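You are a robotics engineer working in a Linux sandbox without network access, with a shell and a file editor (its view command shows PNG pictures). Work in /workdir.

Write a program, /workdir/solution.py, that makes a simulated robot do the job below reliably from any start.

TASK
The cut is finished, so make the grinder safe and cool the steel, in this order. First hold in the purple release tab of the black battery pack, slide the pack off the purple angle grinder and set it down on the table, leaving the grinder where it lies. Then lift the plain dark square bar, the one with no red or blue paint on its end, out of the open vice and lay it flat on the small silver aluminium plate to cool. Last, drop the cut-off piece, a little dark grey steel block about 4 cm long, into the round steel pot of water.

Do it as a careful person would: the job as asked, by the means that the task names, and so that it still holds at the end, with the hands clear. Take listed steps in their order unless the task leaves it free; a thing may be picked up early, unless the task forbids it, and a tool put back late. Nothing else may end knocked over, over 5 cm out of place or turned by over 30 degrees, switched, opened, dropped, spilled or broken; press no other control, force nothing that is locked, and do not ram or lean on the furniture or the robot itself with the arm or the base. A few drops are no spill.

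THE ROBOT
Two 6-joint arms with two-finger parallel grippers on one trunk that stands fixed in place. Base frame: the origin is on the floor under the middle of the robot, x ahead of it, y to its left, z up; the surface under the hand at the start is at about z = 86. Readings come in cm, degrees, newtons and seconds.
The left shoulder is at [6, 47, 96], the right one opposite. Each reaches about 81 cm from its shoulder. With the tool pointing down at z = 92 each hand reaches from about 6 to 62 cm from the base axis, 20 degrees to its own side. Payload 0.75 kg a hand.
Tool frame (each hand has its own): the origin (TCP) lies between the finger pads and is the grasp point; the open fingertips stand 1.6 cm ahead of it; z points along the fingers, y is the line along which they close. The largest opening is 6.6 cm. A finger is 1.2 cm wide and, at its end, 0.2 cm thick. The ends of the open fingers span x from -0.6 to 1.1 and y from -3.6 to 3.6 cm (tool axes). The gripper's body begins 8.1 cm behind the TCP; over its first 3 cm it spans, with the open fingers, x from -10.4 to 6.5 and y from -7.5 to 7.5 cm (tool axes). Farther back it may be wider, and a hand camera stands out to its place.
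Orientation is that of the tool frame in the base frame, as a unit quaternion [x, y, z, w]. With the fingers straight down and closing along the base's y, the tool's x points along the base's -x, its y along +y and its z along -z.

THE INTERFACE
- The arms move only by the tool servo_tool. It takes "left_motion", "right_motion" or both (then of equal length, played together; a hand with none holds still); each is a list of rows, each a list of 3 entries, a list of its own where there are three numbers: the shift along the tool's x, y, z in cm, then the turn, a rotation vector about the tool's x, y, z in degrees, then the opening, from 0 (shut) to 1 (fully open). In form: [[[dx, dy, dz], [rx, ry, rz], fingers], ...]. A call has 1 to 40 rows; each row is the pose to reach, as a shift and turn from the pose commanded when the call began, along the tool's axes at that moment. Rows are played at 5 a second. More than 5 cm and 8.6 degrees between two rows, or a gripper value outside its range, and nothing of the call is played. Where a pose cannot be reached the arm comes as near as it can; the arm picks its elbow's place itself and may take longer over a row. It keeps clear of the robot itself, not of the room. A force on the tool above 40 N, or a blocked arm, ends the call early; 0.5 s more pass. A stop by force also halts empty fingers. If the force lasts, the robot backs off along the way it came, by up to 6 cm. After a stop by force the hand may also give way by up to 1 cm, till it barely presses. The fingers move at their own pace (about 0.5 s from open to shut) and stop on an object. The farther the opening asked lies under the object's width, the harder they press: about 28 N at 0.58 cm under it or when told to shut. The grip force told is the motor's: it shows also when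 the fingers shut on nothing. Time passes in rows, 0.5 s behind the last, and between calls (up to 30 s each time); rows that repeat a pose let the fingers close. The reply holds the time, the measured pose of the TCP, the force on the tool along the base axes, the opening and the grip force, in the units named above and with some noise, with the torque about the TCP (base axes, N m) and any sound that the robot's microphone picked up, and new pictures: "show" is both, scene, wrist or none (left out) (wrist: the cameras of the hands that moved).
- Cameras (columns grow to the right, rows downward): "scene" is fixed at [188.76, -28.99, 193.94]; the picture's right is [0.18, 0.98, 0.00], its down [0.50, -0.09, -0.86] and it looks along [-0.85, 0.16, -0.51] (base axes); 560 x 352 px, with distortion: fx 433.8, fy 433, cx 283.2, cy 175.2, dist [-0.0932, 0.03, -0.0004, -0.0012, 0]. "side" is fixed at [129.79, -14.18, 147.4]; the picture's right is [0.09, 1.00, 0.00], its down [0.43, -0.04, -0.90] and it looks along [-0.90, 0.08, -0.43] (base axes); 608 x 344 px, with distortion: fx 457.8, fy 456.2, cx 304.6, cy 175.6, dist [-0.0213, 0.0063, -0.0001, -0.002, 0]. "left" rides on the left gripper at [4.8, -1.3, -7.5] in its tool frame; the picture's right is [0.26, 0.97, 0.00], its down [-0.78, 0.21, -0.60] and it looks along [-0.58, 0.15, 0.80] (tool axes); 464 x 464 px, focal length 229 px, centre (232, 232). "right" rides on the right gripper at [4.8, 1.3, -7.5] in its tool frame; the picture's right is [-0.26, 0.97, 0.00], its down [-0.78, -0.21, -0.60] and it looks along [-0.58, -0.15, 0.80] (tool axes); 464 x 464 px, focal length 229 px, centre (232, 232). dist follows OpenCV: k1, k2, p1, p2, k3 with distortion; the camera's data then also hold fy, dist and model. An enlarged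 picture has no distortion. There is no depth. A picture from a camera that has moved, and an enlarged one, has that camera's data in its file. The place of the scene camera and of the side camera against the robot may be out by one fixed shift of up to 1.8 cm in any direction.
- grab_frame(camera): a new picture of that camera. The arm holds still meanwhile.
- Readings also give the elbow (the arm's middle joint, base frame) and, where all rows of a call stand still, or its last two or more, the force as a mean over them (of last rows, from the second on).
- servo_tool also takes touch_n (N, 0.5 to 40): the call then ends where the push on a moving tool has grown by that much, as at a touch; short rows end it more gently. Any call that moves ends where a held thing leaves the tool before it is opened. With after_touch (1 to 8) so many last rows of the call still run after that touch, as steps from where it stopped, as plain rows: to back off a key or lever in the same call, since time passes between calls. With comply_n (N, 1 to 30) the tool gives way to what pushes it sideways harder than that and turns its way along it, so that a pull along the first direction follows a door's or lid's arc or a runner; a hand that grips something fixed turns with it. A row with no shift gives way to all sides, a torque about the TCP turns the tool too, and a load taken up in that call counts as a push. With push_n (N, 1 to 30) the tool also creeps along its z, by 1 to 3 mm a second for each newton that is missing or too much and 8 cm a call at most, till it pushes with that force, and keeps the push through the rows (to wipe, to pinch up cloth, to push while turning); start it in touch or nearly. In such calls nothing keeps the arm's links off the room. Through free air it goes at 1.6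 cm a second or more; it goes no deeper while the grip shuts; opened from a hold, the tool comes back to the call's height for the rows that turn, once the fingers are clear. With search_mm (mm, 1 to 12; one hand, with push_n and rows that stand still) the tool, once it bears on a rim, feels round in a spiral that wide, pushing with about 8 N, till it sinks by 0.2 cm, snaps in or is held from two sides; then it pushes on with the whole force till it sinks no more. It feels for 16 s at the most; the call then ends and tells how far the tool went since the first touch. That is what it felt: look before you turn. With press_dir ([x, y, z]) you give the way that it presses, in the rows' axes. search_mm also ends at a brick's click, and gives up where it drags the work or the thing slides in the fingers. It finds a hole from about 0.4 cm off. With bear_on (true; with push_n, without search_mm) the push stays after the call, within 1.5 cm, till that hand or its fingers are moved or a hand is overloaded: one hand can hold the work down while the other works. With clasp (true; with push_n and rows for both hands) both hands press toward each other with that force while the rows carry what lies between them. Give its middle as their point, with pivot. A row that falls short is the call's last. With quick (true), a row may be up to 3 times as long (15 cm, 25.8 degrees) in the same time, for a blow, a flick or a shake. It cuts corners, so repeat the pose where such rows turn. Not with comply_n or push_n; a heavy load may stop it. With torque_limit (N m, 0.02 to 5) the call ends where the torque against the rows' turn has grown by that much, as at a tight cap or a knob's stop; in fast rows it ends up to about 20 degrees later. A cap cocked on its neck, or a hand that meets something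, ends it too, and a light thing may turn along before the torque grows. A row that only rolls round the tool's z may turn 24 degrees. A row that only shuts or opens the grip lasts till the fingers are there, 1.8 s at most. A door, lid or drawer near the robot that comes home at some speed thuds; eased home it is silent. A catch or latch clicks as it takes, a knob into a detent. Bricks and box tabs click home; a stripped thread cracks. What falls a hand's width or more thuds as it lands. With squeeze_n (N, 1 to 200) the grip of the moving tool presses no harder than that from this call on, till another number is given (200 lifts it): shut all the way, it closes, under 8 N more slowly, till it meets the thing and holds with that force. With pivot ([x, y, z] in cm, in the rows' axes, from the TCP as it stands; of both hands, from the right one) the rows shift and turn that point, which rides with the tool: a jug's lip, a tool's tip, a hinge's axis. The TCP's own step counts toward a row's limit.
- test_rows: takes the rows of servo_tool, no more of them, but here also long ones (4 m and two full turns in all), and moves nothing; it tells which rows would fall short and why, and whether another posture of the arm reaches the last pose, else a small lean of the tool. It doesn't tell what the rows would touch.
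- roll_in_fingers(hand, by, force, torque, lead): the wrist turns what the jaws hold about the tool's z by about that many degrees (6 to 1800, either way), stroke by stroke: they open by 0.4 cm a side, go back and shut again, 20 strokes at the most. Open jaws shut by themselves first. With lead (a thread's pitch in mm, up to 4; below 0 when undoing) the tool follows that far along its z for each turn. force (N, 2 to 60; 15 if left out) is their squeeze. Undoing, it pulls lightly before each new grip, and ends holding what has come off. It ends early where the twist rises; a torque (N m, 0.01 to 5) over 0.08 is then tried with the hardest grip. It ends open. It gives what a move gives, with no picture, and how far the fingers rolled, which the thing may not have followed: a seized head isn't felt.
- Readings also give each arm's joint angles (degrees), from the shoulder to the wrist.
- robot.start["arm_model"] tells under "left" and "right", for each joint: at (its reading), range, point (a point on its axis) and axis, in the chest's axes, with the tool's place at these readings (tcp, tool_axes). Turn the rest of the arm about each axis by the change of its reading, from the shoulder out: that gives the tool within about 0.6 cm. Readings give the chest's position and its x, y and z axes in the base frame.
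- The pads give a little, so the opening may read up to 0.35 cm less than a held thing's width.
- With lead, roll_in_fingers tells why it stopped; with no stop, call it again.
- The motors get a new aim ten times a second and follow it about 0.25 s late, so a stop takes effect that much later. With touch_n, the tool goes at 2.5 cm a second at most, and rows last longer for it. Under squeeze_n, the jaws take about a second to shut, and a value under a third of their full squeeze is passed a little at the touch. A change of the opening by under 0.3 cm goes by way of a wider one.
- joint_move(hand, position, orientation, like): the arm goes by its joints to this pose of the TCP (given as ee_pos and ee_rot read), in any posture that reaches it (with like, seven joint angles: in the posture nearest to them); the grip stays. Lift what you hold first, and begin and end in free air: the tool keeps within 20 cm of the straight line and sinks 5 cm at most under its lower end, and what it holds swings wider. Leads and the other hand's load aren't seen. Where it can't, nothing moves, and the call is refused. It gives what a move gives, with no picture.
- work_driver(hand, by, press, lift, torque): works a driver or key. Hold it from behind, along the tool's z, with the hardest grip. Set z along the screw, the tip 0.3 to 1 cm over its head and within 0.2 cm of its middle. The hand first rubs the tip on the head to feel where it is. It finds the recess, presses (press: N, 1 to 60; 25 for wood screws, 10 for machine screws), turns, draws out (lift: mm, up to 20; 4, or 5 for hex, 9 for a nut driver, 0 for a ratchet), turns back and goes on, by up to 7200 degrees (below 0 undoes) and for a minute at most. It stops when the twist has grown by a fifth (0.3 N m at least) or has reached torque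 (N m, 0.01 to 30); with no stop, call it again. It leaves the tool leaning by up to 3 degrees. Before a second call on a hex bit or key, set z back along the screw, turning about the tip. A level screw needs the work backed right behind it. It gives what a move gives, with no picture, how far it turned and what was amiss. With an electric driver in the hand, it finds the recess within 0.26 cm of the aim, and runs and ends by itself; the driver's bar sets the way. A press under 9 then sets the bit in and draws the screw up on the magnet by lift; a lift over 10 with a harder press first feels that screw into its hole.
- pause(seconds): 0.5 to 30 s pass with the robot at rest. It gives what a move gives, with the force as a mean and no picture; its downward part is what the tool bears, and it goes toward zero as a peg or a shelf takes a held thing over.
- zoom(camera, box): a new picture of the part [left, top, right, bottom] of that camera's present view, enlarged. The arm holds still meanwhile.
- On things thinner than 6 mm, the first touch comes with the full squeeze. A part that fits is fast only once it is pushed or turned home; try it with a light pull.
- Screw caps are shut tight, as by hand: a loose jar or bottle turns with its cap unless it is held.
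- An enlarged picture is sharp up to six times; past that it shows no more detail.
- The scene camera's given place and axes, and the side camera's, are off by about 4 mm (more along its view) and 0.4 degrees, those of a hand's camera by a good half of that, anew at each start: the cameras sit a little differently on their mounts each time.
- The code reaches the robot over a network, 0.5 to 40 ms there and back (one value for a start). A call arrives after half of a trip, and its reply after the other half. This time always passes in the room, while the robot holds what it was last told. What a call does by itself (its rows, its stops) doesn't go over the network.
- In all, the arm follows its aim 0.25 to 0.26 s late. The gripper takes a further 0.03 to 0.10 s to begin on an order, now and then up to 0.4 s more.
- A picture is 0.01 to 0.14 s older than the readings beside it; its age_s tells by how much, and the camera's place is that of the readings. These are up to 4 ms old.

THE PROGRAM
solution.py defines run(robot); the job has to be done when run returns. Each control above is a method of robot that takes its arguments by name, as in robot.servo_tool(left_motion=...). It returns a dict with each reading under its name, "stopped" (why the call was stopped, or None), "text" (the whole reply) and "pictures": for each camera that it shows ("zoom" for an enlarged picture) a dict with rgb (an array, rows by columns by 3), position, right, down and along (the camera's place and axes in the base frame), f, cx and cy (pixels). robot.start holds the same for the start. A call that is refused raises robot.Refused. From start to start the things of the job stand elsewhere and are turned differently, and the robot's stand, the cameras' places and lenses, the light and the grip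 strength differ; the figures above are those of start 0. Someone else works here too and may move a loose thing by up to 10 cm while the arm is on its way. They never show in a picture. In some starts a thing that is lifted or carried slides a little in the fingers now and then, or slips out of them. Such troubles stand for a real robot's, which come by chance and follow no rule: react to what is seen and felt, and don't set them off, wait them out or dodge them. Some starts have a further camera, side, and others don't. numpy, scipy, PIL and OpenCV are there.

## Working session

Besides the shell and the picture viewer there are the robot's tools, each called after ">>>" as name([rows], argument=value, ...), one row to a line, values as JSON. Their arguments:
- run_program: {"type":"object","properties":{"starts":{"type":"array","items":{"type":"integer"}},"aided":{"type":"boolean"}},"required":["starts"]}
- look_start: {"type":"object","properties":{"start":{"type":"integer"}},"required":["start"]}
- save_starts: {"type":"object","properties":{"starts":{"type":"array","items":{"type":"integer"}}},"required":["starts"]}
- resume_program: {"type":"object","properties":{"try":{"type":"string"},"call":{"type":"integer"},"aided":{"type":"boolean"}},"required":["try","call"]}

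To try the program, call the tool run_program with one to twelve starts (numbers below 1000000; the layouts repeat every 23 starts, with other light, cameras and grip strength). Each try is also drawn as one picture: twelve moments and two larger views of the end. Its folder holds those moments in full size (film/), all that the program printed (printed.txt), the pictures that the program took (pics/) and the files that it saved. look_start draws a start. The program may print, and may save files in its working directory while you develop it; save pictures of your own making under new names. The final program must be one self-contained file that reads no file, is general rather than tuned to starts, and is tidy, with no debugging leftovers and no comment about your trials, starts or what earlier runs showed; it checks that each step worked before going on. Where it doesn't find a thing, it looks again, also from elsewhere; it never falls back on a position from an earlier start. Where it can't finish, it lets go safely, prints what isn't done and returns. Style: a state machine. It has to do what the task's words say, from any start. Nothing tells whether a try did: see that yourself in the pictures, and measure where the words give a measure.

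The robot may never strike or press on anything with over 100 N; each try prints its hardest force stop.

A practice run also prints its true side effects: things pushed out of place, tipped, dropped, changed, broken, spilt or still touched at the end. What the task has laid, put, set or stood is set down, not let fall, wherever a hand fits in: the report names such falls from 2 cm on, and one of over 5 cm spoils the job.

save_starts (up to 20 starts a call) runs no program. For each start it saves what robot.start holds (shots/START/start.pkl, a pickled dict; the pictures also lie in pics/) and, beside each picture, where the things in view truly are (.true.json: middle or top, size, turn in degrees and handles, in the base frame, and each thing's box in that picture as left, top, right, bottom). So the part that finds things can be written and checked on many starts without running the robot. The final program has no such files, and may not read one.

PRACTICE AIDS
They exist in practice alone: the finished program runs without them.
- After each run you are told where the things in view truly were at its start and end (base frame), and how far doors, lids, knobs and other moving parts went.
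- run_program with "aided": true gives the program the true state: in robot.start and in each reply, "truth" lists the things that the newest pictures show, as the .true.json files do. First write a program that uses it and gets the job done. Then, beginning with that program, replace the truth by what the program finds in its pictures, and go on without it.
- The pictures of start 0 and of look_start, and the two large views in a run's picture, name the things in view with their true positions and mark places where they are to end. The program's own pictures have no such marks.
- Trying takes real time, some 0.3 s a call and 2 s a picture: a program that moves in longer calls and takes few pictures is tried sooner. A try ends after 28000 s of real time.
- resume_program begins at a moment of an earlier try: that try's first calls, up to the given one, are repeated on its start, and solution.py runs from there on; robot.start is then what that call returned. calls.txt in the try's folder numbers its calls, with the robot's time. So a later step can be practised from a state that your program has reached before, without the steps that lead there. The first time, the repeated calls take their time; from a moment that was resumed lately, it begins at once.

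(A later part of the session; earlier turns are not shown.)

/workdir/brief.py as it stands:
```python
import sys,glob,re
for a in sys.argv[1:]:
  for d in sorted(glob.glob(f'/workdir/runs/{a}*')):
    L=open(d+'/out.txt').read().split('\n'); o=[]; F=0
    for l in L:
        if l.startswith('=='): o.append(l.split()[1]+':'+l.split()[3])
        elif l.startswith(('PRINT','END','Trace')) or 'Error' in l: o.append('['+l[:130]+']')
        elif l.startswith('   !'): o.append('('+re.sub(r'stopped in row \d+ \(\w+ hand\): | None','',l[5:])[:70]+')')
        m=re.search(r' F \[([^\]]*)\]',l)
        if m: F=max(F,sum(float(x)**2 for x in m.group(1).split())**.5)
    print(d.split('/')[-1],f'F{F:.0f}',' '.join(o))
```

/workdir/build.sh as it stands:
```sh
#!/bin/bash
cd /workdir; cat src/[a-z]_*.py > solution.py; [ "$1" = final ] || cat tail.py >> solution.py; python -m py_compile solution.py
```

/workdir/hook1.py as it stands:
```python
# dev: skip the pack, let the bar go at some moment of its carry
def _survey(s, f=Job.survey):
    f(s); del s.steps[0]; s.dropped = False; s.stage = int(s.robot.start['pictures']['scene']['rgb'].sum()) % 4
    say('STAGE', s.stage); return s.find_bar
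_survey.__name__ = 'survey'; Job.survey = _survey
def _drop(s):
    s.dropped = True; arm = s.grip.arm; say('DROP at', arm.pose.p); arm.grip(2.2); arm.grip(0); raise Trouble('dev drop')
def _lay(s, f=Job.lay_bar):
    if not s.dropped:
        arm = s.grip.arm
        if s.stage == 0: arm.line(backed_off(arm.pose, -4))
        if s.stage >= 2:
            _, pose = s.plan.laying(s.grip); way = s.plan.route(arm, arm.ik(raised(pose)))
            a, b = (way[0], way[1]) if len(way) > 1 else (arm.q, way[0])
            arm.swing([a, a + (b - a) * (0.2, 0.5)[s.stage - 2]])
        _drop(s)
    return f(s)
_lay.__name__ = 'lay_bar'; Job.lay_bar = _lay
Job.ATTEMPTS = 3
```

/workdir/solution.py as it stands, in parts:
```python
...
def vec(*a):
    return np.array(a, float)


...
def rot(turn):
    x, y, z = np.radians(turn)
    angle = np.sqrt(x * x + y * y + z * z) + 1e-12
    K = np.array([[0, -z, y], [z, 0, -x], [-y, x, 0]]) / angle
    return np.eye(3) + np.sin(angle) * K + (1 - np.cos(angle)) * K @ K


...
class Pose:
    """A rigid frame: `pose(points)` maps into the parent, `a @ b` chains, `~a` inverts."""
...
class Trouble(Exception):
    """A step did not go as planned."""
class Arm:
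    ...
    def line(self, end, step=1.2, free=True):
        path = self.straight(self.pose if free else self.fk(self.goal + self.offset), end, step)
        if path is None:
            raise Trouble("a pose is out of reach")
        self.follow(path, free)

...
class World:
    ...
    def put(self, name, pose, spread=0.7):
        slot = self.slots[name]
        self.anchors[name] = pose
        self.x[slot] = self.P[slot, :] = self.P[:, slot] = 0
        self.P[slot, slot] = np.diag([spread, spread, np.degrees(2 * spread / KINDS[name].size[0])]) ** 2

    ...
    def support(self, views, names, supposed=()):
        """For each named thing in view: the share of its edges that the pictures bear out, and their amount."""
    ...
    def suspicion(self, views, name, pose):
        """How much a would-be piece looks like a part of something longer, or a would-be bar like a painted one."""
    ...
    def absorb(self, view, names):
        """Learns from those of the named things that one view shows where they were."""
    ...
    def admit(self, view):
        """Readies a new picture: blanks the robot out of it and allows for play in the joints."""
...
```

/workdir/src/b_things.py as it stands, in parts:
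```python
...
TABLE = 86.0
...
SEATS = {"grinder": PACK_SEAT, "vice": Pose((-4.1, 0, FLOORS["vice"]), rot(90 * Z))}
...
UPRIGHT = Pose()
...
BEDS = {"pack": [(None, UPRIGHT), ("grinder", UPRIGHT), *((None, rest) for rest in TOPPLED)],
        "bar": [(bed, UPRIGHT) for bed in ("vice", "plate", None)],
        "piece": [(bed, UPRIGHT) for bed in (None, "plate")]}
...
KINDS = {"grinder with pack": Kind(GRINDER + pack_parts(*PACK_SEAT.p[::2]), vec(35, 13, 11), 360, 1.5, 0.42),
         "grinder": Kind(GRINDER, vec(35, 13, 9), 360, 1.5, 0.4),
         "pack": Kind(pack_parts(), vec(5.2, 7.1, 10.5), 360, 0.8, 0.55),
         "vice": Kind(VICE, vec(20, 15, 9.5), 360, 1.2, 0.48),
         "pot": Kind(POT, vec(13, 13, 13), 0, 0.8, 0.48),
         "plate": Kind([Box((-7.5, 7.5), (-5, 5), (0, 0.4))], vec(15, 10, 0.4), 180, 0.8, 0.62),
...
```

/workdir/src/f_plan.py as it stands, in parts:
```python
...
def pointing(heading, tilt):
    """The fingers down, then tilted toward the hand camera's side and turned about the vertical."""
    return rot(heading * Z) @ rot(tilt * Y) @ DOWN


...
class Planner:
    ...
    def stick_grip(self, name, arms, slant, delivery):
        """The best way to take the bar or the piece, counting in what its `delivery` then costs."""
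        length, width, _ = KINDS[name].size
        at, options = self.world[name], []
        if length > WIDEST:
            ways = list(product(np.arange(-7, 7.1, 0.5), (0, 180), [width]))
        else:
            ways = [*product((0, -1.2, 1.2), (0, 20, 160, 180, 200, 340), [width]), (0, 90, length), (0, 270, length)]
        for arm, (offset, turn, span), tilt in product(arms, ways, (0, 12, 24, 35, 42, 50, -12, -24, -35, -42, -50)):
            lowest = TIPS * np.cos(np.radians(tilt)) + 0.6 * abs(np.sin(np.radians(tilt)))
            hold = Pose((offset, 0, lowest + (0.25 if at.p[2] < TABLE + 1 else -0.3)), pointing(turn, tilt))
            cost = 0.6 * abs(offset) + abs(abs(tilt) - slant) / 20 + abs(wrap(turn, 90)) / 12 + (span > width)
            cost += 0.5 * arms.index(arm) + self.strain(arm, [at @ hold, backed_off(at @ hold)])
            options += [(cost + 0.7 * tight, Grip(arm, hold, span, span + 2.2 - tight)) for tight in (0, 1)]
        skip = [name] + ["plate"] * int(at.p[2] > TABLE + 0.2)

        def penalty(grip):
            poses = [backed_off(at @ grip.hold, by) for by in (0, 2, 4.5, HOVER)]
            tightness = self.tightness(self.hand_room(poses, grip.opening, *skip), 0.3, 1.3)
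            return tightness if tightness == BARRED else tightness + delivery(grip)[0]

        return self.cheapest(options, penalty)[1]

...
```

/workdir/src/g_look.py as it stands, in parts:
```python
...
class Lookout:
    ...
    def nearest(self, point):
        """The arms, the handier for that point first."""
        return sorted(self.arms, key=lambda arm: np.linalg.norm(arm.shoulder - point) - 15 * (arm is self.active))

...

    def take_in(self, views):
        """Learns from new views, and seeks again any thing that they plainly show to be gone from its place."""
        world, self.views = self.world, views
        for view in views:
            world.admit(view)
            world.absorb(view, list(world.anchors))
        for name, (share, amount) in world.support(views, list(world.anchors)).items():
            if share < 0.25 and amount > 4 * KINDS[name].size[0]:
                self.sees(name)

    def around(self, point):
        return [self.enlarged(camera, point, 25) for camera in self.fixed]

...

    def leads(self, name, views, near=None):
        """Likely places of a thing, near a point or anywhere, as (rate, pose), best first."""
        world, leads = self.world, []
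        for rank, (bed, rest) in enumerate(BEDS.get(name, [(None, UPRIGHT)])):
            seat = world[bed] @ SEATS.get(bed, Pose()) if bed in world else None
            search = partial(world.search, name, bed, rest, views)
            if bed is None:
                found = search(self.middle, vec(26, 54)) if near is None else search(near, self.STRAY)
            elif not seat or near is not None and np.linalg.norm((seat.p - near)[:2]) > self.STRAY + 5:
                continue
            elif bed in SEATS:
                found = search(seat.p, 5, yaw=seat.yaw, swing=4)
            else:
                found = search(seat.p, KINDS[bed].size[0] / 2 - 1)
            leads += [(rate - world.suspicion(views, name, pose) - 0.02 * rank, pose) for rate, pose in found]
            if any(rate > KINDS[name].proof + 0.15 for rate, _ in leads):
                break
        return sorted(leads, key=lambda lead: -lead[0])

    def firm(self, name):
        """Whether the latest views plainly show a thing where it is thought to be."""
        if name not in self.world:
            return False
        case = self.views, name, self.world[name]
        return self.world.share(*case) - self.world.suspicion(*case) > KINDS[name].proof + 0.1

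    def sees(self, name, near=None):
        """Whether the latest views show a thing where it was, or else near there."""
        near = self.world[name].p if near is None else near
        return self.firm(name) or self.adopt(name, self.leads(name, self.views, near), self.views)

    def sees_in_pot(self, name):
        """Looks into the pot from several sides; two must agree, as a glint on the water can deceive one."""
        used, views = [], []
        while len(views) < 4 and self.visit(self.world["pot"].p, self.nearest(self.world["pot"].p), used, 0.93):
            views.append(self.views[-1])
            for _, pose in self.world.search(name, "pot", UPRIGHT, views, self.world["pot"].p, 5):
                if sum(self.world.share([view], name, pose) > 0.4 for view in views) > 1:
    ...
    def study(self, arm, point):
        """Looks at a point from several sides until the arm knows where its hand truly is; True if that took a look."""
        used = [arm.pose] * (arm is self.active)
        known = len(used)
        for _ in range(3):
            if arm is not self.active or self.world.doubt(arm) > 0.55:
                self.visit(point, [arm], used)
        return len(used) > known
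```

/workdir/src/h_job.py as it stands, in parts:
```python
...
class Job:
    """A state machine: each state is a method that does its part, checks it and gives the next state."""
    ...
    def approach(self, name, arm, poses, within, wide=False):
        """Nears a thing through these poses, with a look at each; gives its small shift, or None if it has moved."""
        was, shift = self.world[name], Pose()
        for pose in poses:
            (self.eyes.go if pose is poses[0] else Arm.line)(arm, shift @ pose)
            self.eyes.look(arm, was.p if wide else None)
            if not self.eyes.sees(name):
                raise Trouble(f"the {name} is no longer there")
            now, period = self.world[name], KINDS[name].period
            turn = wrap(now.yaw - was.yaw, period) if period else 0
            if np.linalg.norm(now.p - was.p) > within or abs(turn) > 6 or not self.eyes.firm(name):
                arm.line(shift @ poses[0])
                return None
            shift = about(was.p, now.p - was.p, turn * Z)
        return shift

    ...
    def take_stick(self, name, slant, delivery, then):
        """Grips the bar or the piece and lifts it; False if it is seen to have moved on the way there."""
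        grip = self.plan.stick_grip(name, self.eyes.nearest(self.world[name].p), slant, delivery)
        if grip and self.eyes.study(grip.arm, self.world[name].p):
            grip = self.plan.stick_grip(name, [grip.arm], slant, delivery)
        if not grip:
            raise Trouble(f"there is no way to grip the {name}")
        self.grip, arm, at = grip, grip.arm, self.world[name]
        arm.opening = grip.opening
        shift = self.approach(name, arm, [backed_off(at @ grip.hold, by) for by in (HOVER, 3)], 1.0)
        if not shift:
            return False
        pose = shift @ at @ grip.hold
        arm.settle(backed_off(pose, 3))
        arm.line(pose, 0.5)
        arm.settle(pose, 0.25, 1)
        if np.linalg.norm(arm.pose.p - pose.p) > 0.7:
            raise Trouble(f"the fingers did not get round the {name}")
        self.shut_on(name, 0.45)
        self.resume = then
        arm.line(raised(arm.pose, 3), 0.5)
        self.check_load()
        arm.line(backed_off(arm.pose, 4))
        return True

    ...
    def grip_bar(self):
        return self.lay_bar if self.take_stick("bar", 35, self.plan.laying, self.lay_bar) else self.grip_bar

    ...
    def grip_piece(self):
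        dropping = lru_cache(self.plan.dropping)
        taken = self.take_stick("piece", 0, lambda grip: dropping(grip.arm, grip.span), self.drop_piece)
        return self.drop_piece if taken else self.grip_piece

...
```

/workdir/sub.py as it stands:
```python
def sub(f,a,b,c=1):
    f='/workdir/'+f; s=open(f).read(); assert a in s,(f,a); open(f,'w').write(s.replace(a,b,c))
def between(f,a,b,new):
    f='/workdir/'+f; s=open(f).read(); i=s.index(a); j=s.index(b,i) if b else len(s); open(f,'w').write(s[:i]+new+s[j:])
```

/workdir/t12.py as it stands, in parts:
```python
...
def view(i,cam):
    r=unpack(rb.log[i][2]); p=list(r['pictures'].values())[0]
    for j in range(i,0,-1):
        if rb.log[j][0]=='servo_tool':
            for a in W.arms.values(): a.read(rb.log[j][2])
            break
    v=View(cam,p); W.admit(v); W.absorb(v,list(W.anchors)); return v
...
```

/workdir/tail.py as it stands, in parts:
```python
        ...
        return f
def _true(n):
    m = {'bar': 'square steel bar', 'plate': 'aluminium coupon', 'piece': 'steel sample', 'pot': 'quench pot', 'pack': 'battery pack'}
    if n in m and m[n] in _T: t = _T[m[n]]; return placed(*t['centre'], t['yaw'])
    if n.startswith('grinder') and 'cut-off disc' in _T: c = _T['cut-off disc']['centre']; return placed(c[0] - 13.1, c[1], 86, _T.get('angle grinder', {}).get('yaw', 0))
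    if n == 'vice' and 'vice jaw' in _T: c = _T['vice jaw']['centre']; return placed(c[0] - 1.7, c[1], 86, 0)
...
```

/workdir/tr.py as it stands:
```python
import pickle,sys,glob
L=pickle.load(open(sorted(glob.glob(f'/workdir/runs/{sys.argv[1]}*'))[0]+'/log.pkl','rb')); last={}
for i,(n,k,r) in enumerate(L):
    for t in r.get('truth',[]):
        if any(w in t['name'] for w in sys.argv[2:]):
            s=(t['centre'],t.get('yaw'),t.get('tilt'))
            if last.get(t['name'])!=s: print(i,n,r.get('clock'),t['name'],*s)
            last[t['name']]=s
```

```bash
cd /workdir && python - <<'E'
from sub import *
f='src/g_look.py'
between(f,'    def leads(self, name','    def firm(','''    def leads(self, name, views, near=None):
        """Likely places of a thing, near a point or anywhere, as (rate, pose), best first."""
        leads = []
        for rank, found in enumerate(self.searches(name, views, near)):
            leads += [(rate - self.world.suspicion(views, name, pose) - 0.02 * rank, pose) for rate, pose in found]
            if any(rate > KINDS[name].proof + 0.15 for rate, _ in leads):
                break
        return sorted(leads, key=lambda lead: -lead[0])

    def searches(self, name, views, near):
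        """Seeks a thing in each way that it may lie, the likeliest first."""
        world = self.world
        for bed, rest in BEDS.get(name, [(None, UPRIGHT)]):
            search = partial(world.search, name, bed, rest, views)
            if bed is None:
                yield search(self.middle, vec(26, 54)) if near is None else search(near, self.STRAY)
            elif bed in world:
                seat = world[bed] @ SEATS.get(bed, Pose())
                if near is None or np.linalg.norm((seat.p - near)[:2]) < self.STRAY + 5:
                    yield search(seat.p, 6, yaw=seat.yaw, swing=20 if bed in SEATS else 180)
        if name == "bar" and near is not None and len({view.camera for view in views}) > 1:
            yield [self.leaning(name, views, near)]

    def leaning(self, name, views, near):
        """The likeliest place of a bar that leans on something with one end on the table."""
        def sloped(slope, *where, **turned):
            rest = Pose(KINDS[name].size[0] / 2 * abs(np.sin(np.radians(slope))) * Z, rot(slope * Y))
            rate, pose = self.world.search(name, None, rest, views, *where, **turned)[0]
            return rate, slope, pose

        best = max(sloped(slope, near, self.STRAY) for slope in range(-60, 61, 8))
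        for step in (4, 2, 1):
            _, slope, pose = best
            best = max(best, *(sloped(slope + by, pose.p, 2, yaw=pose.yaw, swing=8) for by in (-step, step)))
        return best[0], best[2]

''')
sub('src/b_things.py','''        "bar": [(bed, UPRIGHT) for bed in ("vice", "plate", None)],''','''        "bar": [("vice", UPRIGHT), ("plate", UPRIGHT), (None, UPRIGHT), ("vice", Pose(Z))],''')
f='src/f_plan.py'
sub(f,'''            hold = Pose((offset, 0, lowest + (0.25 if at.p[2] < TABLE + 1 else -0.3)), pointing(turn, tilt))''',
'''            hold = Pose((offset, 0, lowest + (0.25 if at(offset * X)[2] < TABLE + 1 else -0.3)), pointing(turn, tilt))''')
f='src/h_job.py'
between(f,'        grip = self.plan.stick_grip(name, self.eyes.nearest','        self.grip, arm, at','''        for _ in range(3):
            grip = self.plan.stick_grip(name, self.eyes.nearest(self.world[name].p), slant, delivery)
            if not grip:
                raise Trouble(f"there is no way to grip the {name}")
            if not self.eyes.study(grip.arm, self.world[name].p):
                break
''')
sub(f,'''                arm.line(shift @ poses[0])
''','''                arm.line(shift @ poses[0])
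                self.eyes.views = []
''')
sub(f,'self.plan.laying, self.lay_bar) else self.grip_bar','self.plan.laying, self.lay_bar) else self.find_bar')
sub(f,'return self.drop_piece if taken else self.grip_piece','return self.drop_piece if taken else self.find_piece')
sub('tail.py',"def _true(n):","def _true(n):\n    if 'NOTRUTH' in globals(): return") if 0 else None
sub('tail.py','> 1200','> 2000')
E
sed -i 's/s.stage = int(s.robot.start\[.pictures.\]\[.scene.\]\[.rgb.\].sum()) % 4/s.stage = (2, 1, 2, 2)[int(s.robot.start["pictures"]["scene"]["rgb"].sum()) % 4]/' hook1.py
cat >> hook1.py <<'E'
def _done(s): return s.finish
_done.__name__ = 'find_piece'; Job.find_piece = _done
E
./build.sh; cat hook1.py >> solution.py; python -m py_compile solution.py
```

```text
(no output)
```

>>> run_program(starts=[2,1,4,19], aided=true)

```text
start 2: the simulator could not run this start; take another

start 1: the simulator could not run this start; take another

start 4: the simulator could not run this start; take another

start 19: the simulator could not run this start; take another
```

```bash
cd /workdir; python brief.py 033 | cut -c1-900; for r in runs/033*; do echo $r; grep -A200 "DROP" $r/out.txt | grep "DROP\|leads\|  grip (" | cut -c1-160 | head; python tr.py ${r#runs/} square | tail -n +4 | head -5 | awk '{$2="";$3="";$4="";$5="";$6=""; printf "%s;",$0}' | cut -c1-500; echo; done
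```

```text
033_start1 F8 survey:0 find_bar:4 grip_bar:8 find_bar:19
033_start19 F28 survey:0 find_bar:4 grip_bar:6 [PRINT lay_bar: dev drop] recover:25 find_bar:27
033_start2 F22 survey:0 find_bar:4 grip_bar:6 [PRINT lay_bar: dev drop] recover:24 find_bar:25 grip_bar:27
033_start4 F21 survey:0 find_bar:4 grip_bar:6 [PRINT lay_bar: dev drop] recover:25 find_bar:26 grip_bar:28
runs/033_start1

runs/033_start19
DROP at [ 53.05   5.56 100.88]
   leads plate 0.85[-0.07  0.35  0.13] 0.44[ 3.64 -0.37  0.8 ] 0.42[  1.89  -2.65 -88.06]

runs/033_start2
DROP at [ 49.24  11.2  106.42]
   leads bar 0.78[ 0.12 -0.01 -0.91] 0.63[  1.56  -7.35 -25.59] 0.59[-0.99 -0.55 -6.59]
   grip ('left', array([0.  , 0.  , 1.41]), array([-0.41,  0.  , -0.91]), array([-0.91,  0.  ,  0.41]), np.float64(3.4000000000000004))

runs/033_start4
DROP at [ 49.08  17.45 105.52]
   leads bar 0.73[-0.31 -0.03 -1.07] 0.51[ -4.51   0.12 -22.49] 0.48[ -0.24  -7.85 -20.2 ]
   grip ('left', array([0.  , 0.  , 1.41]), array([-0.41,  0.  , -0.91]), array([-0.91,  0.  ,  0.41]), np.float64(3.4000000000000004))
Traceback (most recent call last):
  File "/workdir/tr.py", line 2, in <module>
    L=pickle.load(open(sorted(glob.glob(f'/workdir/runs/{sys.argv[1]}*'))[0]+'/log.pkl','rb')); last={}
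                  ~~~~^^^^^^^^^^^^^^^^^^^^^^^^^^^^^^^^^^^^^^^^^^^^^^^^^^^^^^^^^^^^^^^^^^^^^^^
FileNotFoundError: [Errno 2] No such file or directory: '/workdir/runs/033_start1/log.pkl'
Traceback (most recent call last):
  File "/workdir/tr.py", line 2, in <module>
    L=pickle.load(open(sorted(glob.glob(f'/workdir/runs/{sys.argv[1]}*'))[0]+'/log.pkl','rb')); last={}
                  ~~~~^^^^^^^^^^^^^^^^^^^^^^^^^^^^^^^^^^^^^^^^^^^^^^^^^^^^^^^^^^^^^^^^^^^^^^^
FileNotFoundError: [Errno 2] No such file or directory: '/workdir/runs/033_start19/log.pkl'
Traceback (most recent call last):
  File "/workdir/tr.py", line 2, in <module>
    L=pickle.load(open(sorted(glob.glob(f'/workdir/runs/{sys.argv[1]}*'))[0]+'/log.pkl','rb')); last={}
                  ~~~~^^^^^^^^^^^^^^^^^^^^^^^^^^^^^^^^^^^^^^^^^^^^^^^^^^^^^^^^^^^^^^^^^^^^^^^
FileNotFoundError: [Errno 2] No such file or directory: '/workdir/runs/033_start2/log.pkl'
Traceback (most recent call last):
  File "/workdir/tr.py", line 2, in <module>
    L=pickle.load(open(sorted(glob.glob(f'/workdir/runs/{sys.argv[1]}*'))[0]+'/log.pkl','rb')); last={}
                  ~~~~^^^^^^^^^^^^^^^^^^^^^^^^^^^^^^^^^^^^^^^^^^^^^^^^^^^^^^^^^^^^^^^^^^^^^^^
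FileNotFoundError: [Errno 2] No such file or directory: '/workdir/runs/033_start4/log.pkl'
```

```bash
cd /workdir && for r in runs/033*; do echo $r; ls -lt --time-style=full-iso $r | head -4 | cut -c25-; tail -4 $r/out.txt | cut -c1-200; grep "^==" $r/out.txt | tail -3; done; free -m; ps aux --sort=-%cpu | head -8 | cut -c1-200; df -h /workdir /tmp; du -sh runs
```

```text
runs/033_start1

  2612 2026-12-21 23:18:03.384175694 +0000 out.txt
 54325 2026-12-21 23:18:03.082633060 +0000 o013.jpg
 43183 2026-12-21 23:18:02.686355356 +0000 o012.jpg
   view 12 call 21 scene vice 0.87/4 bar 0.69/4 plate 0.95/75
   view 13 call 21 side vice 0.81/111 pot 0.92/11 bar 0.74/4 plate 0.92/82 piece 0.88/16
   firm plate True 0.94 0.00 [ 0.84 -0.04  0.06]
   firm bar False 0.13 0.00 [ 0.69 -0.12 -0.24]
== find_bar call 4 t 179
== grip_bar call 8 t 208
== find_bar call 19 t 330
runs/033_start19

  4096 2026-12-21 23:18:05.299848824 +0000 pics
  4569 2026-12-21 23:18:02.432175694 +0000 out.txt
 75714 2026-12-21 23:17:56.623684474 +0000 o017.jpg
   view 16 call 35 scene grind 0.71/84 vice 0.82/287 pot 0.79/10 plate 0.86/49 piece 0.52/17 bar 0.42/38
   view 17 call 35 side grind 0.67/55 vice 0.73/276 pot 0.89/20 plate 0.95/96 piece 0.85/21 bar 0.34/25
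   firm bar False 0.39 0.00 [-1.46 -7.69 -4.42]
   go left [ 46.81   9.29 103.85] z [ 0.17 -0.3  -0.94] q [ 39.  26.  57.  11.  77. -22.] err [-0.13  0.12  0.95]
== grip_bar call 6 t 158
== recover call 25 t 283
== find_bar call 27 t 286
runs/033_start2

  3740 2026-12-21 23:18:29.808175694 +0000 out.txt
 50933 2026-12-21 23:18:29.108713130 +0000 o012.jpg
 52744 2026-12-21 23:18:29.024036076 +0000 o011.jpg
   firm bar True 0.82 0.00 [ 0.17  0.04 -0.5 ]
   firm bar True 0.82 0.00 [ 0.17  0.04 -0.5 ]
== grip_bar call 27 t 363
   grip ('left', array([0.  , 0.  , 1.41]), array([-0.41,  0.  , -0.91]), array([-0.91,  0.  ,  0.41]), np.float64(3.4000000000000004))
== recover call 24 t 316
== find_bar call 25 t 318
== grip_bar call 27 t 363
runs/033_start4

  3834 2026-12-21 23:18:27.488175694 +0000 out.txt
 54936 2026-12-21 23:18:26.195649465 +0000 o012.jpg
 50307 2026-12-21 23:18:26.051912255 +0000 o011.jpg
   firm bar True 0.74 0.00 [-0.18  0.19 -0.8 ]
   firm bar True 0.74 0.00 [-0.18  0.19 -0.8 ]
== grip_bar call 28 t 360
   grip ('left', array([0.  , 0.  , 1.41]), array([-0.41,  0.  , -0.91]), array([-0.91,  0.  ,  0.41]), np.float64(3.4000000000000004))
== recover call 25 t 311
== find_bar call 26 t 312
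== grip_bar call 28 t 360
               total        used        free      shared  buff/cache   available
Mem:            3987         259        3828          13          46        3727
Swap:              0           0           0
USER       PID %CPU %MEM    VSZ   RSS TTY      STAT START   TIME COMMAND
root         1  0.1  0.2  62384 11704 ?        S<Ll 17:07   0:31 /process_api --firecracker-init --addr 0.0.0.0:2024 --max-ws-buffer-size 32768 --block-local-connections --log-vsock-port 5002 --contro
root        41  0.0  0.0      0     0 ?        SN   17:07   0:14 [khugepaged]
root      4640  0.0  0.0      0     0 ?        I    22:05   0:01 [kworker/0:1-virtio_vsock]
root      5222  0.0  0.0      0     0 ?        I    22:53   0:00 [kworker/1:1-events]
root      4651  0.0  0.0      0     0 ?        I    22:08   0:00 [kworker/1:2-mm_percpu_wq]
root       437  0.0  0.0   5544  1056 ?        Rl   17:07   0:02 line_io_tools/binary_backend --uid 1000 --gid 1000 --startup-timeout 60 --env {"AWS_CA_BUNDLE": "/etc/ssl/certs/ca-certificates.crt", "
Filesystem      Size  Used Avail Use% Mounted on
/dev/vda        252G  2.9G   79G   4% /
/dev/vda        252G  2.9G   79G   4% /
1.4G	runs
```

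```bash
cd /workdir && ls runs/033_start1; cut -c1-200 runs/033_start1/out.txt; grep -A30 DROP runs/033_start19/out.txt | cut -c1-200
```

```text
o000.jpg
o001.jpg
o002.jpg
o003.jpg
o004.jpg
o005.jpg
o006.jpg
o007.jpg
o008.jpg
o009.jpg
o010.jpg
o011.jpg
o012.jpg
o013.jpg
out.txt
pics
printed.txt
solution.py
== survey call 0 t 0
   view 0 call 4 scene 
   view 1 call 4 scene 
   view 2 call 4 side 
   view 3 call 4 side 
   leads grinder with pack 0.52[ 49.94 -30.03   0.9 ] 0.40[  30.37   -9.18 -177.01] 0.31[  35.09  -11.66 -174.97]
   leads vice 0.67[-1.37  0.37 -1.07] 0.42[ -6.89   0.37 178.93] 0.21[-22.31  11.71 169.01]
   leads pot 0.68[-1.09  0.37  0.  ] 0.27[15.75 55.89  0.  ] 0.23[-11.29 -34.43   0.  ]
   leads bar 0.74[-1.39  0.3  -0.13] 0.41[-0.52 -3.66  4.62] 0.40[-2.83 -3.24 -8.13]
   leads plate 0.78[-1.33  0.39 -0.08] 0.62[27.55 12.95 52.01] 0.54[ 24.99  15.55 -37.  ]
   leads piece 0.64[-1.37  0.27  0.14] 0.45[ 18.31 -38.83  48.  ] 0.43[  1.87 -13.85  39.42]
STAGE 2
== find_bar call 4 t 179
   view 4 call 6 scene vice 0.77/7 bar 0.83/7 plate 0.96/75
   view 5 call 6 side vice 0.82/111 pot 0.94/11 bar 0.67/3 plate 0.91/82 piece 0.87/16
   firm plate True 0.94 0.00 [-1.25  0.27  0.12]
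   firm bar False 0.18 0.00 [-1.35  0.2  -0.14]
   view 6 call 8 scene grind 0.77/61 vice 0.80/254 pot 0.81/85 bar 0.90/86 piece 0.81/14
   view 7 call 8 side grind 0.68/165 vice 0.78/255 pot 0.79/104 bar 0.70/37 piece 0.90/20
   firm bar True 0.84 0.00 [-1.34  0.19 -0.16]
== grip_bar call 8 t 208
   grip ('left', array([5.5 , 0.  , 1.29]), array([-0.67, -0.  , -0.74]), array([ 0.74,  0.  , -0.67]), np.float64(3.4000000000000004))
   go left [ 37.31  -2.15 112.3 ] z [ 0.56 -0.32 -0.77] q [  65.   25.   52.  -23.   70. -144.] err [-0.14 -0.1   0.06]
   view 8 call 15 scene grind 0.78/61 vice 0.79/254 pot 0.81/85 bar 0.87/86 piece 0.81/14
   view 9 call 15 side grind 0.68/164 vice 0.78/255 pot 0.79/104 bar 0.73/37 piece 0.89/20
   view 10 call 15 left grind 0.73/107 vice 0.77/179 pot 0.91/61 bar 0.98/41 piece 0.87/12 [ 1.53 -0.26  0.11 -0.2  -1.87  1.22] 0.44
   grip ('left', array([5.5 , 0.  , 1.29]), array([-0.67, -0.  , -0.74]), array([ 0.74,  0.  , -0.67]), np.float64(3.4000000000000004))
   go left [ 47.15   2.29 100.99] z [-0.   -0.67 -0.74] q [ 36.  35.  59.  36.  66. -64.] err [ 0.04  0.06 -1.11]
   view 11 call 18 left grind 0.48/11 vice 0.79/176 pot 0.58/20 bar 0.79/43 [ 0.06 -0.28  0.47  0.41 -3.25  0.08] 0.38
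   firm bar True 0.78 0.00 [ 0.7  -0.11 -0.25]
   sees bar True 0.78 [ 0.7  -0.11 -0.25]
      line 19 [ 47.15   2.29 100.99] err [ 0.    0.05 -0.84] [0.52 0.37 0.03] F [ 1.4 -1.4 -7.8] w 3.40
== find_bar call 19 t 330
   view 12 call 21 scene vice 0.87/4 bar 0.69/4 plate 0.95/75
   view 13 call 21 side vice 0.81/111 pot 0.92/11 bar 0.74/4 plate 0.92/82 piece 0.88/16
   firm plate True 0.94 0.00 [ 0.84 -0.04  0.06]
   firm bar False 0.13 0.00 [ 0.69 -0.12 -0.24]
DROP at [ 53.05   5.56 100.88]
      grip 2.20 2.20
      grip 0 0.02
PRINT lay_bar: dev drop
== recover call 25 t 283
      grip 3.40 3.40
      line 27 [ 52.85   8.99 105.65] err [-0.    0.18  1.09] [-0.81 -0.74  0.24] F [ 2.7 -3.3 -7. ] w 3.40
   let go
== find_bar call 27 t 286
   view 11 call 29 scene vice 0.77/98 pot 0.94/1 plate 0.37/74 piece 0.47/16 bar 0.41/35
   view 12 call 29 side grind 0.75/86 vice 0.74/219 pot 0.92/47 plate 0.42/75 piece 0.78/16 bar 0.35/20
   firm plate False 0.40 0.00 [-0.19 -0.57  5.23]
   go left [ 54.48  30.11 103.85] z [ 0.17 -0.3  -0.94] q [ 12.  20.  68.  20.  78. -50.] err [-0.17  0.21  0.82]
   view 13 call 33 scene vice 0.77/92 pot 0.90/1 plate 0.35/74 piece 0.51/16 bar 0.42/35
   view 14 call 33 side grind 0.70/72 vice 0.72/211 pot 0.85/16 plate 0.40/75 piece 0.80/16 bar 0.36/20
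   view 15 call 33 left grind -0.02/5 vice 0.25/24 pot 0.42/6 plate 0.41/63 piece 0.78/13 bar 0.07/19 [ 1.69 -0.03  0.26 -4.48 -0.75  1.88] 0.37
   firm plate False 0.39 0.00 [-0.21 -0.51  5.22]
   leads plate 0.85[-0.07  0.35  0.13] 0.44[ 3.64 -0.37  0.8 ] 0.42[  1.89  -2.65 -88.06]
   sees plate True 0.92 [-0.01  0.45 -0.  ]
   firm bar False 0.32 0.00 [-1.43 -7.7  -4.24]
   view 16 call 35 scene grind 0.71/84 vice 0.82/287 pot 0.79/10 plate 0.86/49 piece 0.52/17 bar 0.42/38
   view 17 call 35 side grind 0.67/55 vice 0.73/276 pot 0.89/20 plate 0.95/96 piece 0.85/21 bar 0.34/25
   firm bar False 0.39 0.00 [-1.46 -7.69 -4.42]
   go left [ 46.81   9.29 103.85] z [ 0.17 -0.3  -0.94] q [ 39.  26.  57.  11.  77. -22.] err [-0.13  0.12  0.95]
```

```bash
cd /workdir && python - <<'E'
from sub import *
f='src/g_look.py'
between(f,'    def take_in(self, views):','    def around(','''    def doubted(self, views, share):
        """The things that are well within these views, but less borne out than that share of their proof."""
        return [name for name, (found, amount) in self.world.support(views, list(self.world.anchors)).items()
                if found < share * KINDS[name].proof and amount > 4 * KINDS[name].size[0]]

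    def take_in(self, views):
        """Learns from new views. A thing that seems nudged is let loose; one that seems gone is sought again."""
        world, self.views = self.world, views
        for view in views:
            world.admit(view)
        for name in self.doubted([view for view in views if view.camera in self.fixed], 1.0):
            world.put(name, world[name], 1.0)
        for view in views:
            world.absorb(view, list(world.anchors))
        for name in self.doubted(views, 0.5):
            self.sees(name)

''')
E
./build.sh; cat hook1.py >> solution.py; python -m py_compile solution.py
```

```text
(no output)
```

>>> run_program(starts=[2,19], aided=true)

```text
start 2: the program ran to its end; ended at 191 s after 64 calls; force stops 0; side effects: none; picture: runs/034_start2/film.png
truly, at the start (base frame, cm): angle grinder middle [52.4, -29.7, 90.8], turned 0.0 degrees; square steel bar middle [47.6, -2.5, 95.1], turned 90.0 degrees; aluminium coupon middle [42.8, 28.5, 86.2], turned -66.0 degrees; steel sample middle [39.0, 14.8, 86.6], turned 155.0 degrees; quench pot middle [33.0, -5.0, 92.5], turned 90.0 degrees; battery release tab middle [35.5, -25.5, 96.2], turned to -0.0 degrees (shut 0.0, open 14.0); battery pack middle [38.3, -25.5, 92.1], turned 0.0 degrees; vice jaw middle [54.0, -5.0, 92.5], slid to 3.0 (shut 0.0, open 3.2)
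truly, at the end (base frame, cm): angle grinder middle [52.4, -29.7, 90.8], turned 0.0 degrees; square steel bar middle [43.0, 28.4, 87.0], turned 114.0 degrees; aluminium coupon middle [42.8, 28.3, 86.2], turned -66.0 degrees; steel sample middle [39.0, 14.8, 86.6], turned 155.0 degrees; quench pot middle [33.0, -5.0, 92.5], turned 90.0 degrees; battery release tab middle [35.5, -25.5, 96.2], turned to -0.0 degrees (shut 0.0, open 14.0); battery pack middle [38.3, -25.5, 92.1], turned 0.0 degrees; ear defenders middle [40.0, 65.0, 90.1], turned 90.0 degrees
truly, parts that move: battery release tab turns from 0 (shut) to 14 (open) degrees: -0 at the start, -0 to -0 on the way, -0 at the end; vice jaw slides from 0 (shut) to 32 (open) mm: 30 at the start, 30 to 30 on the way, 30 at the end; grinder switch slides from 0 (shut) to 12 (open) mm: 0 at the start, 0 to 0 on the way, 0 at the end; cut-off disc turns from 0 (shut) to 360 (open) degrees: 0 at the start, 0 to 0 on the way, 0 at the end; vice screw handle turns from 0 (shut) to 2880 (open) degrees: 2700 at the start, 2700 to 2700 on the way, 2700 at the end
lay_bar: dev drop
Not done: the piece is not in the pot

start 19: the program ran to its end; ended at 141 s after 42 calls; force stops 0; side effects: square bar was dropped, not set down; square steel bar was let fall 16 cm into its place; picture: runs/034_start19/film.png
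truly, at the start (base frame, cm): angle grinder middle [57.4, -29.7, 90.8], turned 0.0 degrees; square steel bar middle [52.6, -2.5, 95.1], turned 90.0 degrees; aluminium coupon middle [59.6, 20.8, 86.2], turned 173.0 degrees; steel sample middle [49.1, 9.5, 86.6], turned -138.0 degrees; quench pot middle [38.0, -5.0, 92.5], turned 90.0 degrees; battery release tab middle [40.5, -25.5, 96.2], turned to -0.0 degrees (shut 0.0, open 14.0); battery pack middle [43.3, -25.5, 92.1], turned 0.0 degrees; ear defenders middle [45.0, 65.0, 90.1], turned 90.0 degrees; vice jaw middle [59.0, -5.0, 92.5], slid to 3.0 (shut 0.0, open 3.2)
truly, at the end (base frame, cm): angle grinder middle [57.4, -29.7, 90.8], turned 0.0 degrees; square steel bar middle [54.3, 10.5, 87.5], turned 116.0 degrees; aluminium coupon middle [59.6, 20.8, 86.2], turned 173.0 degrees; steel sample middle [49.1, 9.5, 86.6], turned -138.0 degrees; quench pot middle [38.0, -5.0, 92.5], turned 90.0 degrees; battery release tab middle [40.5, -25.5, 96.2], turned to -0.0 degrees (shut 0.0, open 14.0); battery pack middle [43.3, -25.5, 92.1], turned 0.0 degrees; ear defenders middle [45.0, 65.0, 90.1], turned 90.0 degrees
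truly, parts that move: battery release tab turns from 0 (shut) to 14 (open) degrees: -0 at the start, -0 to -0 on the way, -0 at the end; vice jaw slides from 0 (shut) to 32 (open) mm: 30 at the start, 30 to 30 on the way, 30 at the end; vice screw handle turns from 0 (shut) to 2880 (open) degrees: 2700 at the start, 2700 to 2700 on the way, 2700 at the end; cut-off disc turns from 0 (shut) to 360 (open) degrees: 0 at the start, 0 to 0 on the way, 0 at the end
lay_bar: dev drop
Not done: the bar is not laid on the plate
Not done: the piece is not in the pot
```

```bash
cd /workdir; python brief.py 034 | cut -c1-900; for r in runs/034*; do echo $r; grep -A200 "DROP" $r/out.txt | grep "DROP\|leads\|  grip (" | cut -c1-160 | head; python tr.py ${r#runs/} square | tail -n +4 | head -5 | awk '{$2="";$3="";$4="";$5="";$6=""; printf "%s;",$0}' | cut -c1-500; echo; done
```

```text
034_start19 F35 survey:0 find_bar:4 grip_bar:6 [PRINT lay_bar: dev drop] recover:27 find_bar:28 grip_bar:30 find_bar:33 grip_bar:35 give_up:38 finish:40 [PRINT Not done: the bar is not laid on the plate] [PRINT Not done: the piece is not in the pot] [END t 204]
034_start2 F24 survey:0 find_bar:4 grip_bar:6 [PRINT lay_bar: dev drop] recover:24 find_bar:25 grip_bar:34 lay_bar:43 check_bar:61 finish:63 [PRINT Not done: the piece is not in the pot] [END t 367]
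runs/034_start19
DROP at [ 53.7   14.32 106.29]
   grip ('left', array([-0.5,  0. ,  1.9]), array([-0.57, -0.  , -0.82]), array([ 0.82,  0.  , -0.57]), np.float64(3.4000000000000004))
   leads bar 0.81[ 2.13 -4.16  0.38] 0.74[ 3.36 -6.76  0.12] 0.66[ 4.2  -8.53 -0.23]
   grip ('left', array([-1. ,  0. ,  1.9]), array([ 0.57,  0.  , -0.82]), array([-0.82,  0.  , -0.57]), np.float64(3.4000000000000004))
   leads bar 0.83[ 3.29 -6.09  0.78] 0.39[ 2.44 -8.57 -1.53] 0.33[  5.81 -12.02  -1.97]
24      [52.6, 0.2, 100.4] 90.0 1;25      [55.5, 9.1, 104.9] 111.0 11;26      [54.3, 10.5, 87.5] 116.0 96;

runs/034_start2
DROP at [ 49.48  11.22 106.6 ]
   leads bar 0.80[ 0.12 -0.22 -0.09] 0.47[-1.53 -1.12 -9.13] 0.40[  2.92  -6.66 -13.11]
   grip ('left', array([0.  , 0.  , 1.35]), array([ 0.57,  0.  , -0.82]), array([-0.82,  0.  , -0.57]), np.float64(3.4000000000000004))
21      [47.9, -0.2, 100.5] 90.0 1;22      [49.7, 5.8, 105.6] 94.0 1;23      [49.6, 7.9, 91.8] 94.0 29;41      [49.7, 7.9, 91.8] 94.0 29;42      [49.8, 7.9, 93.9] 95.0 28;
```

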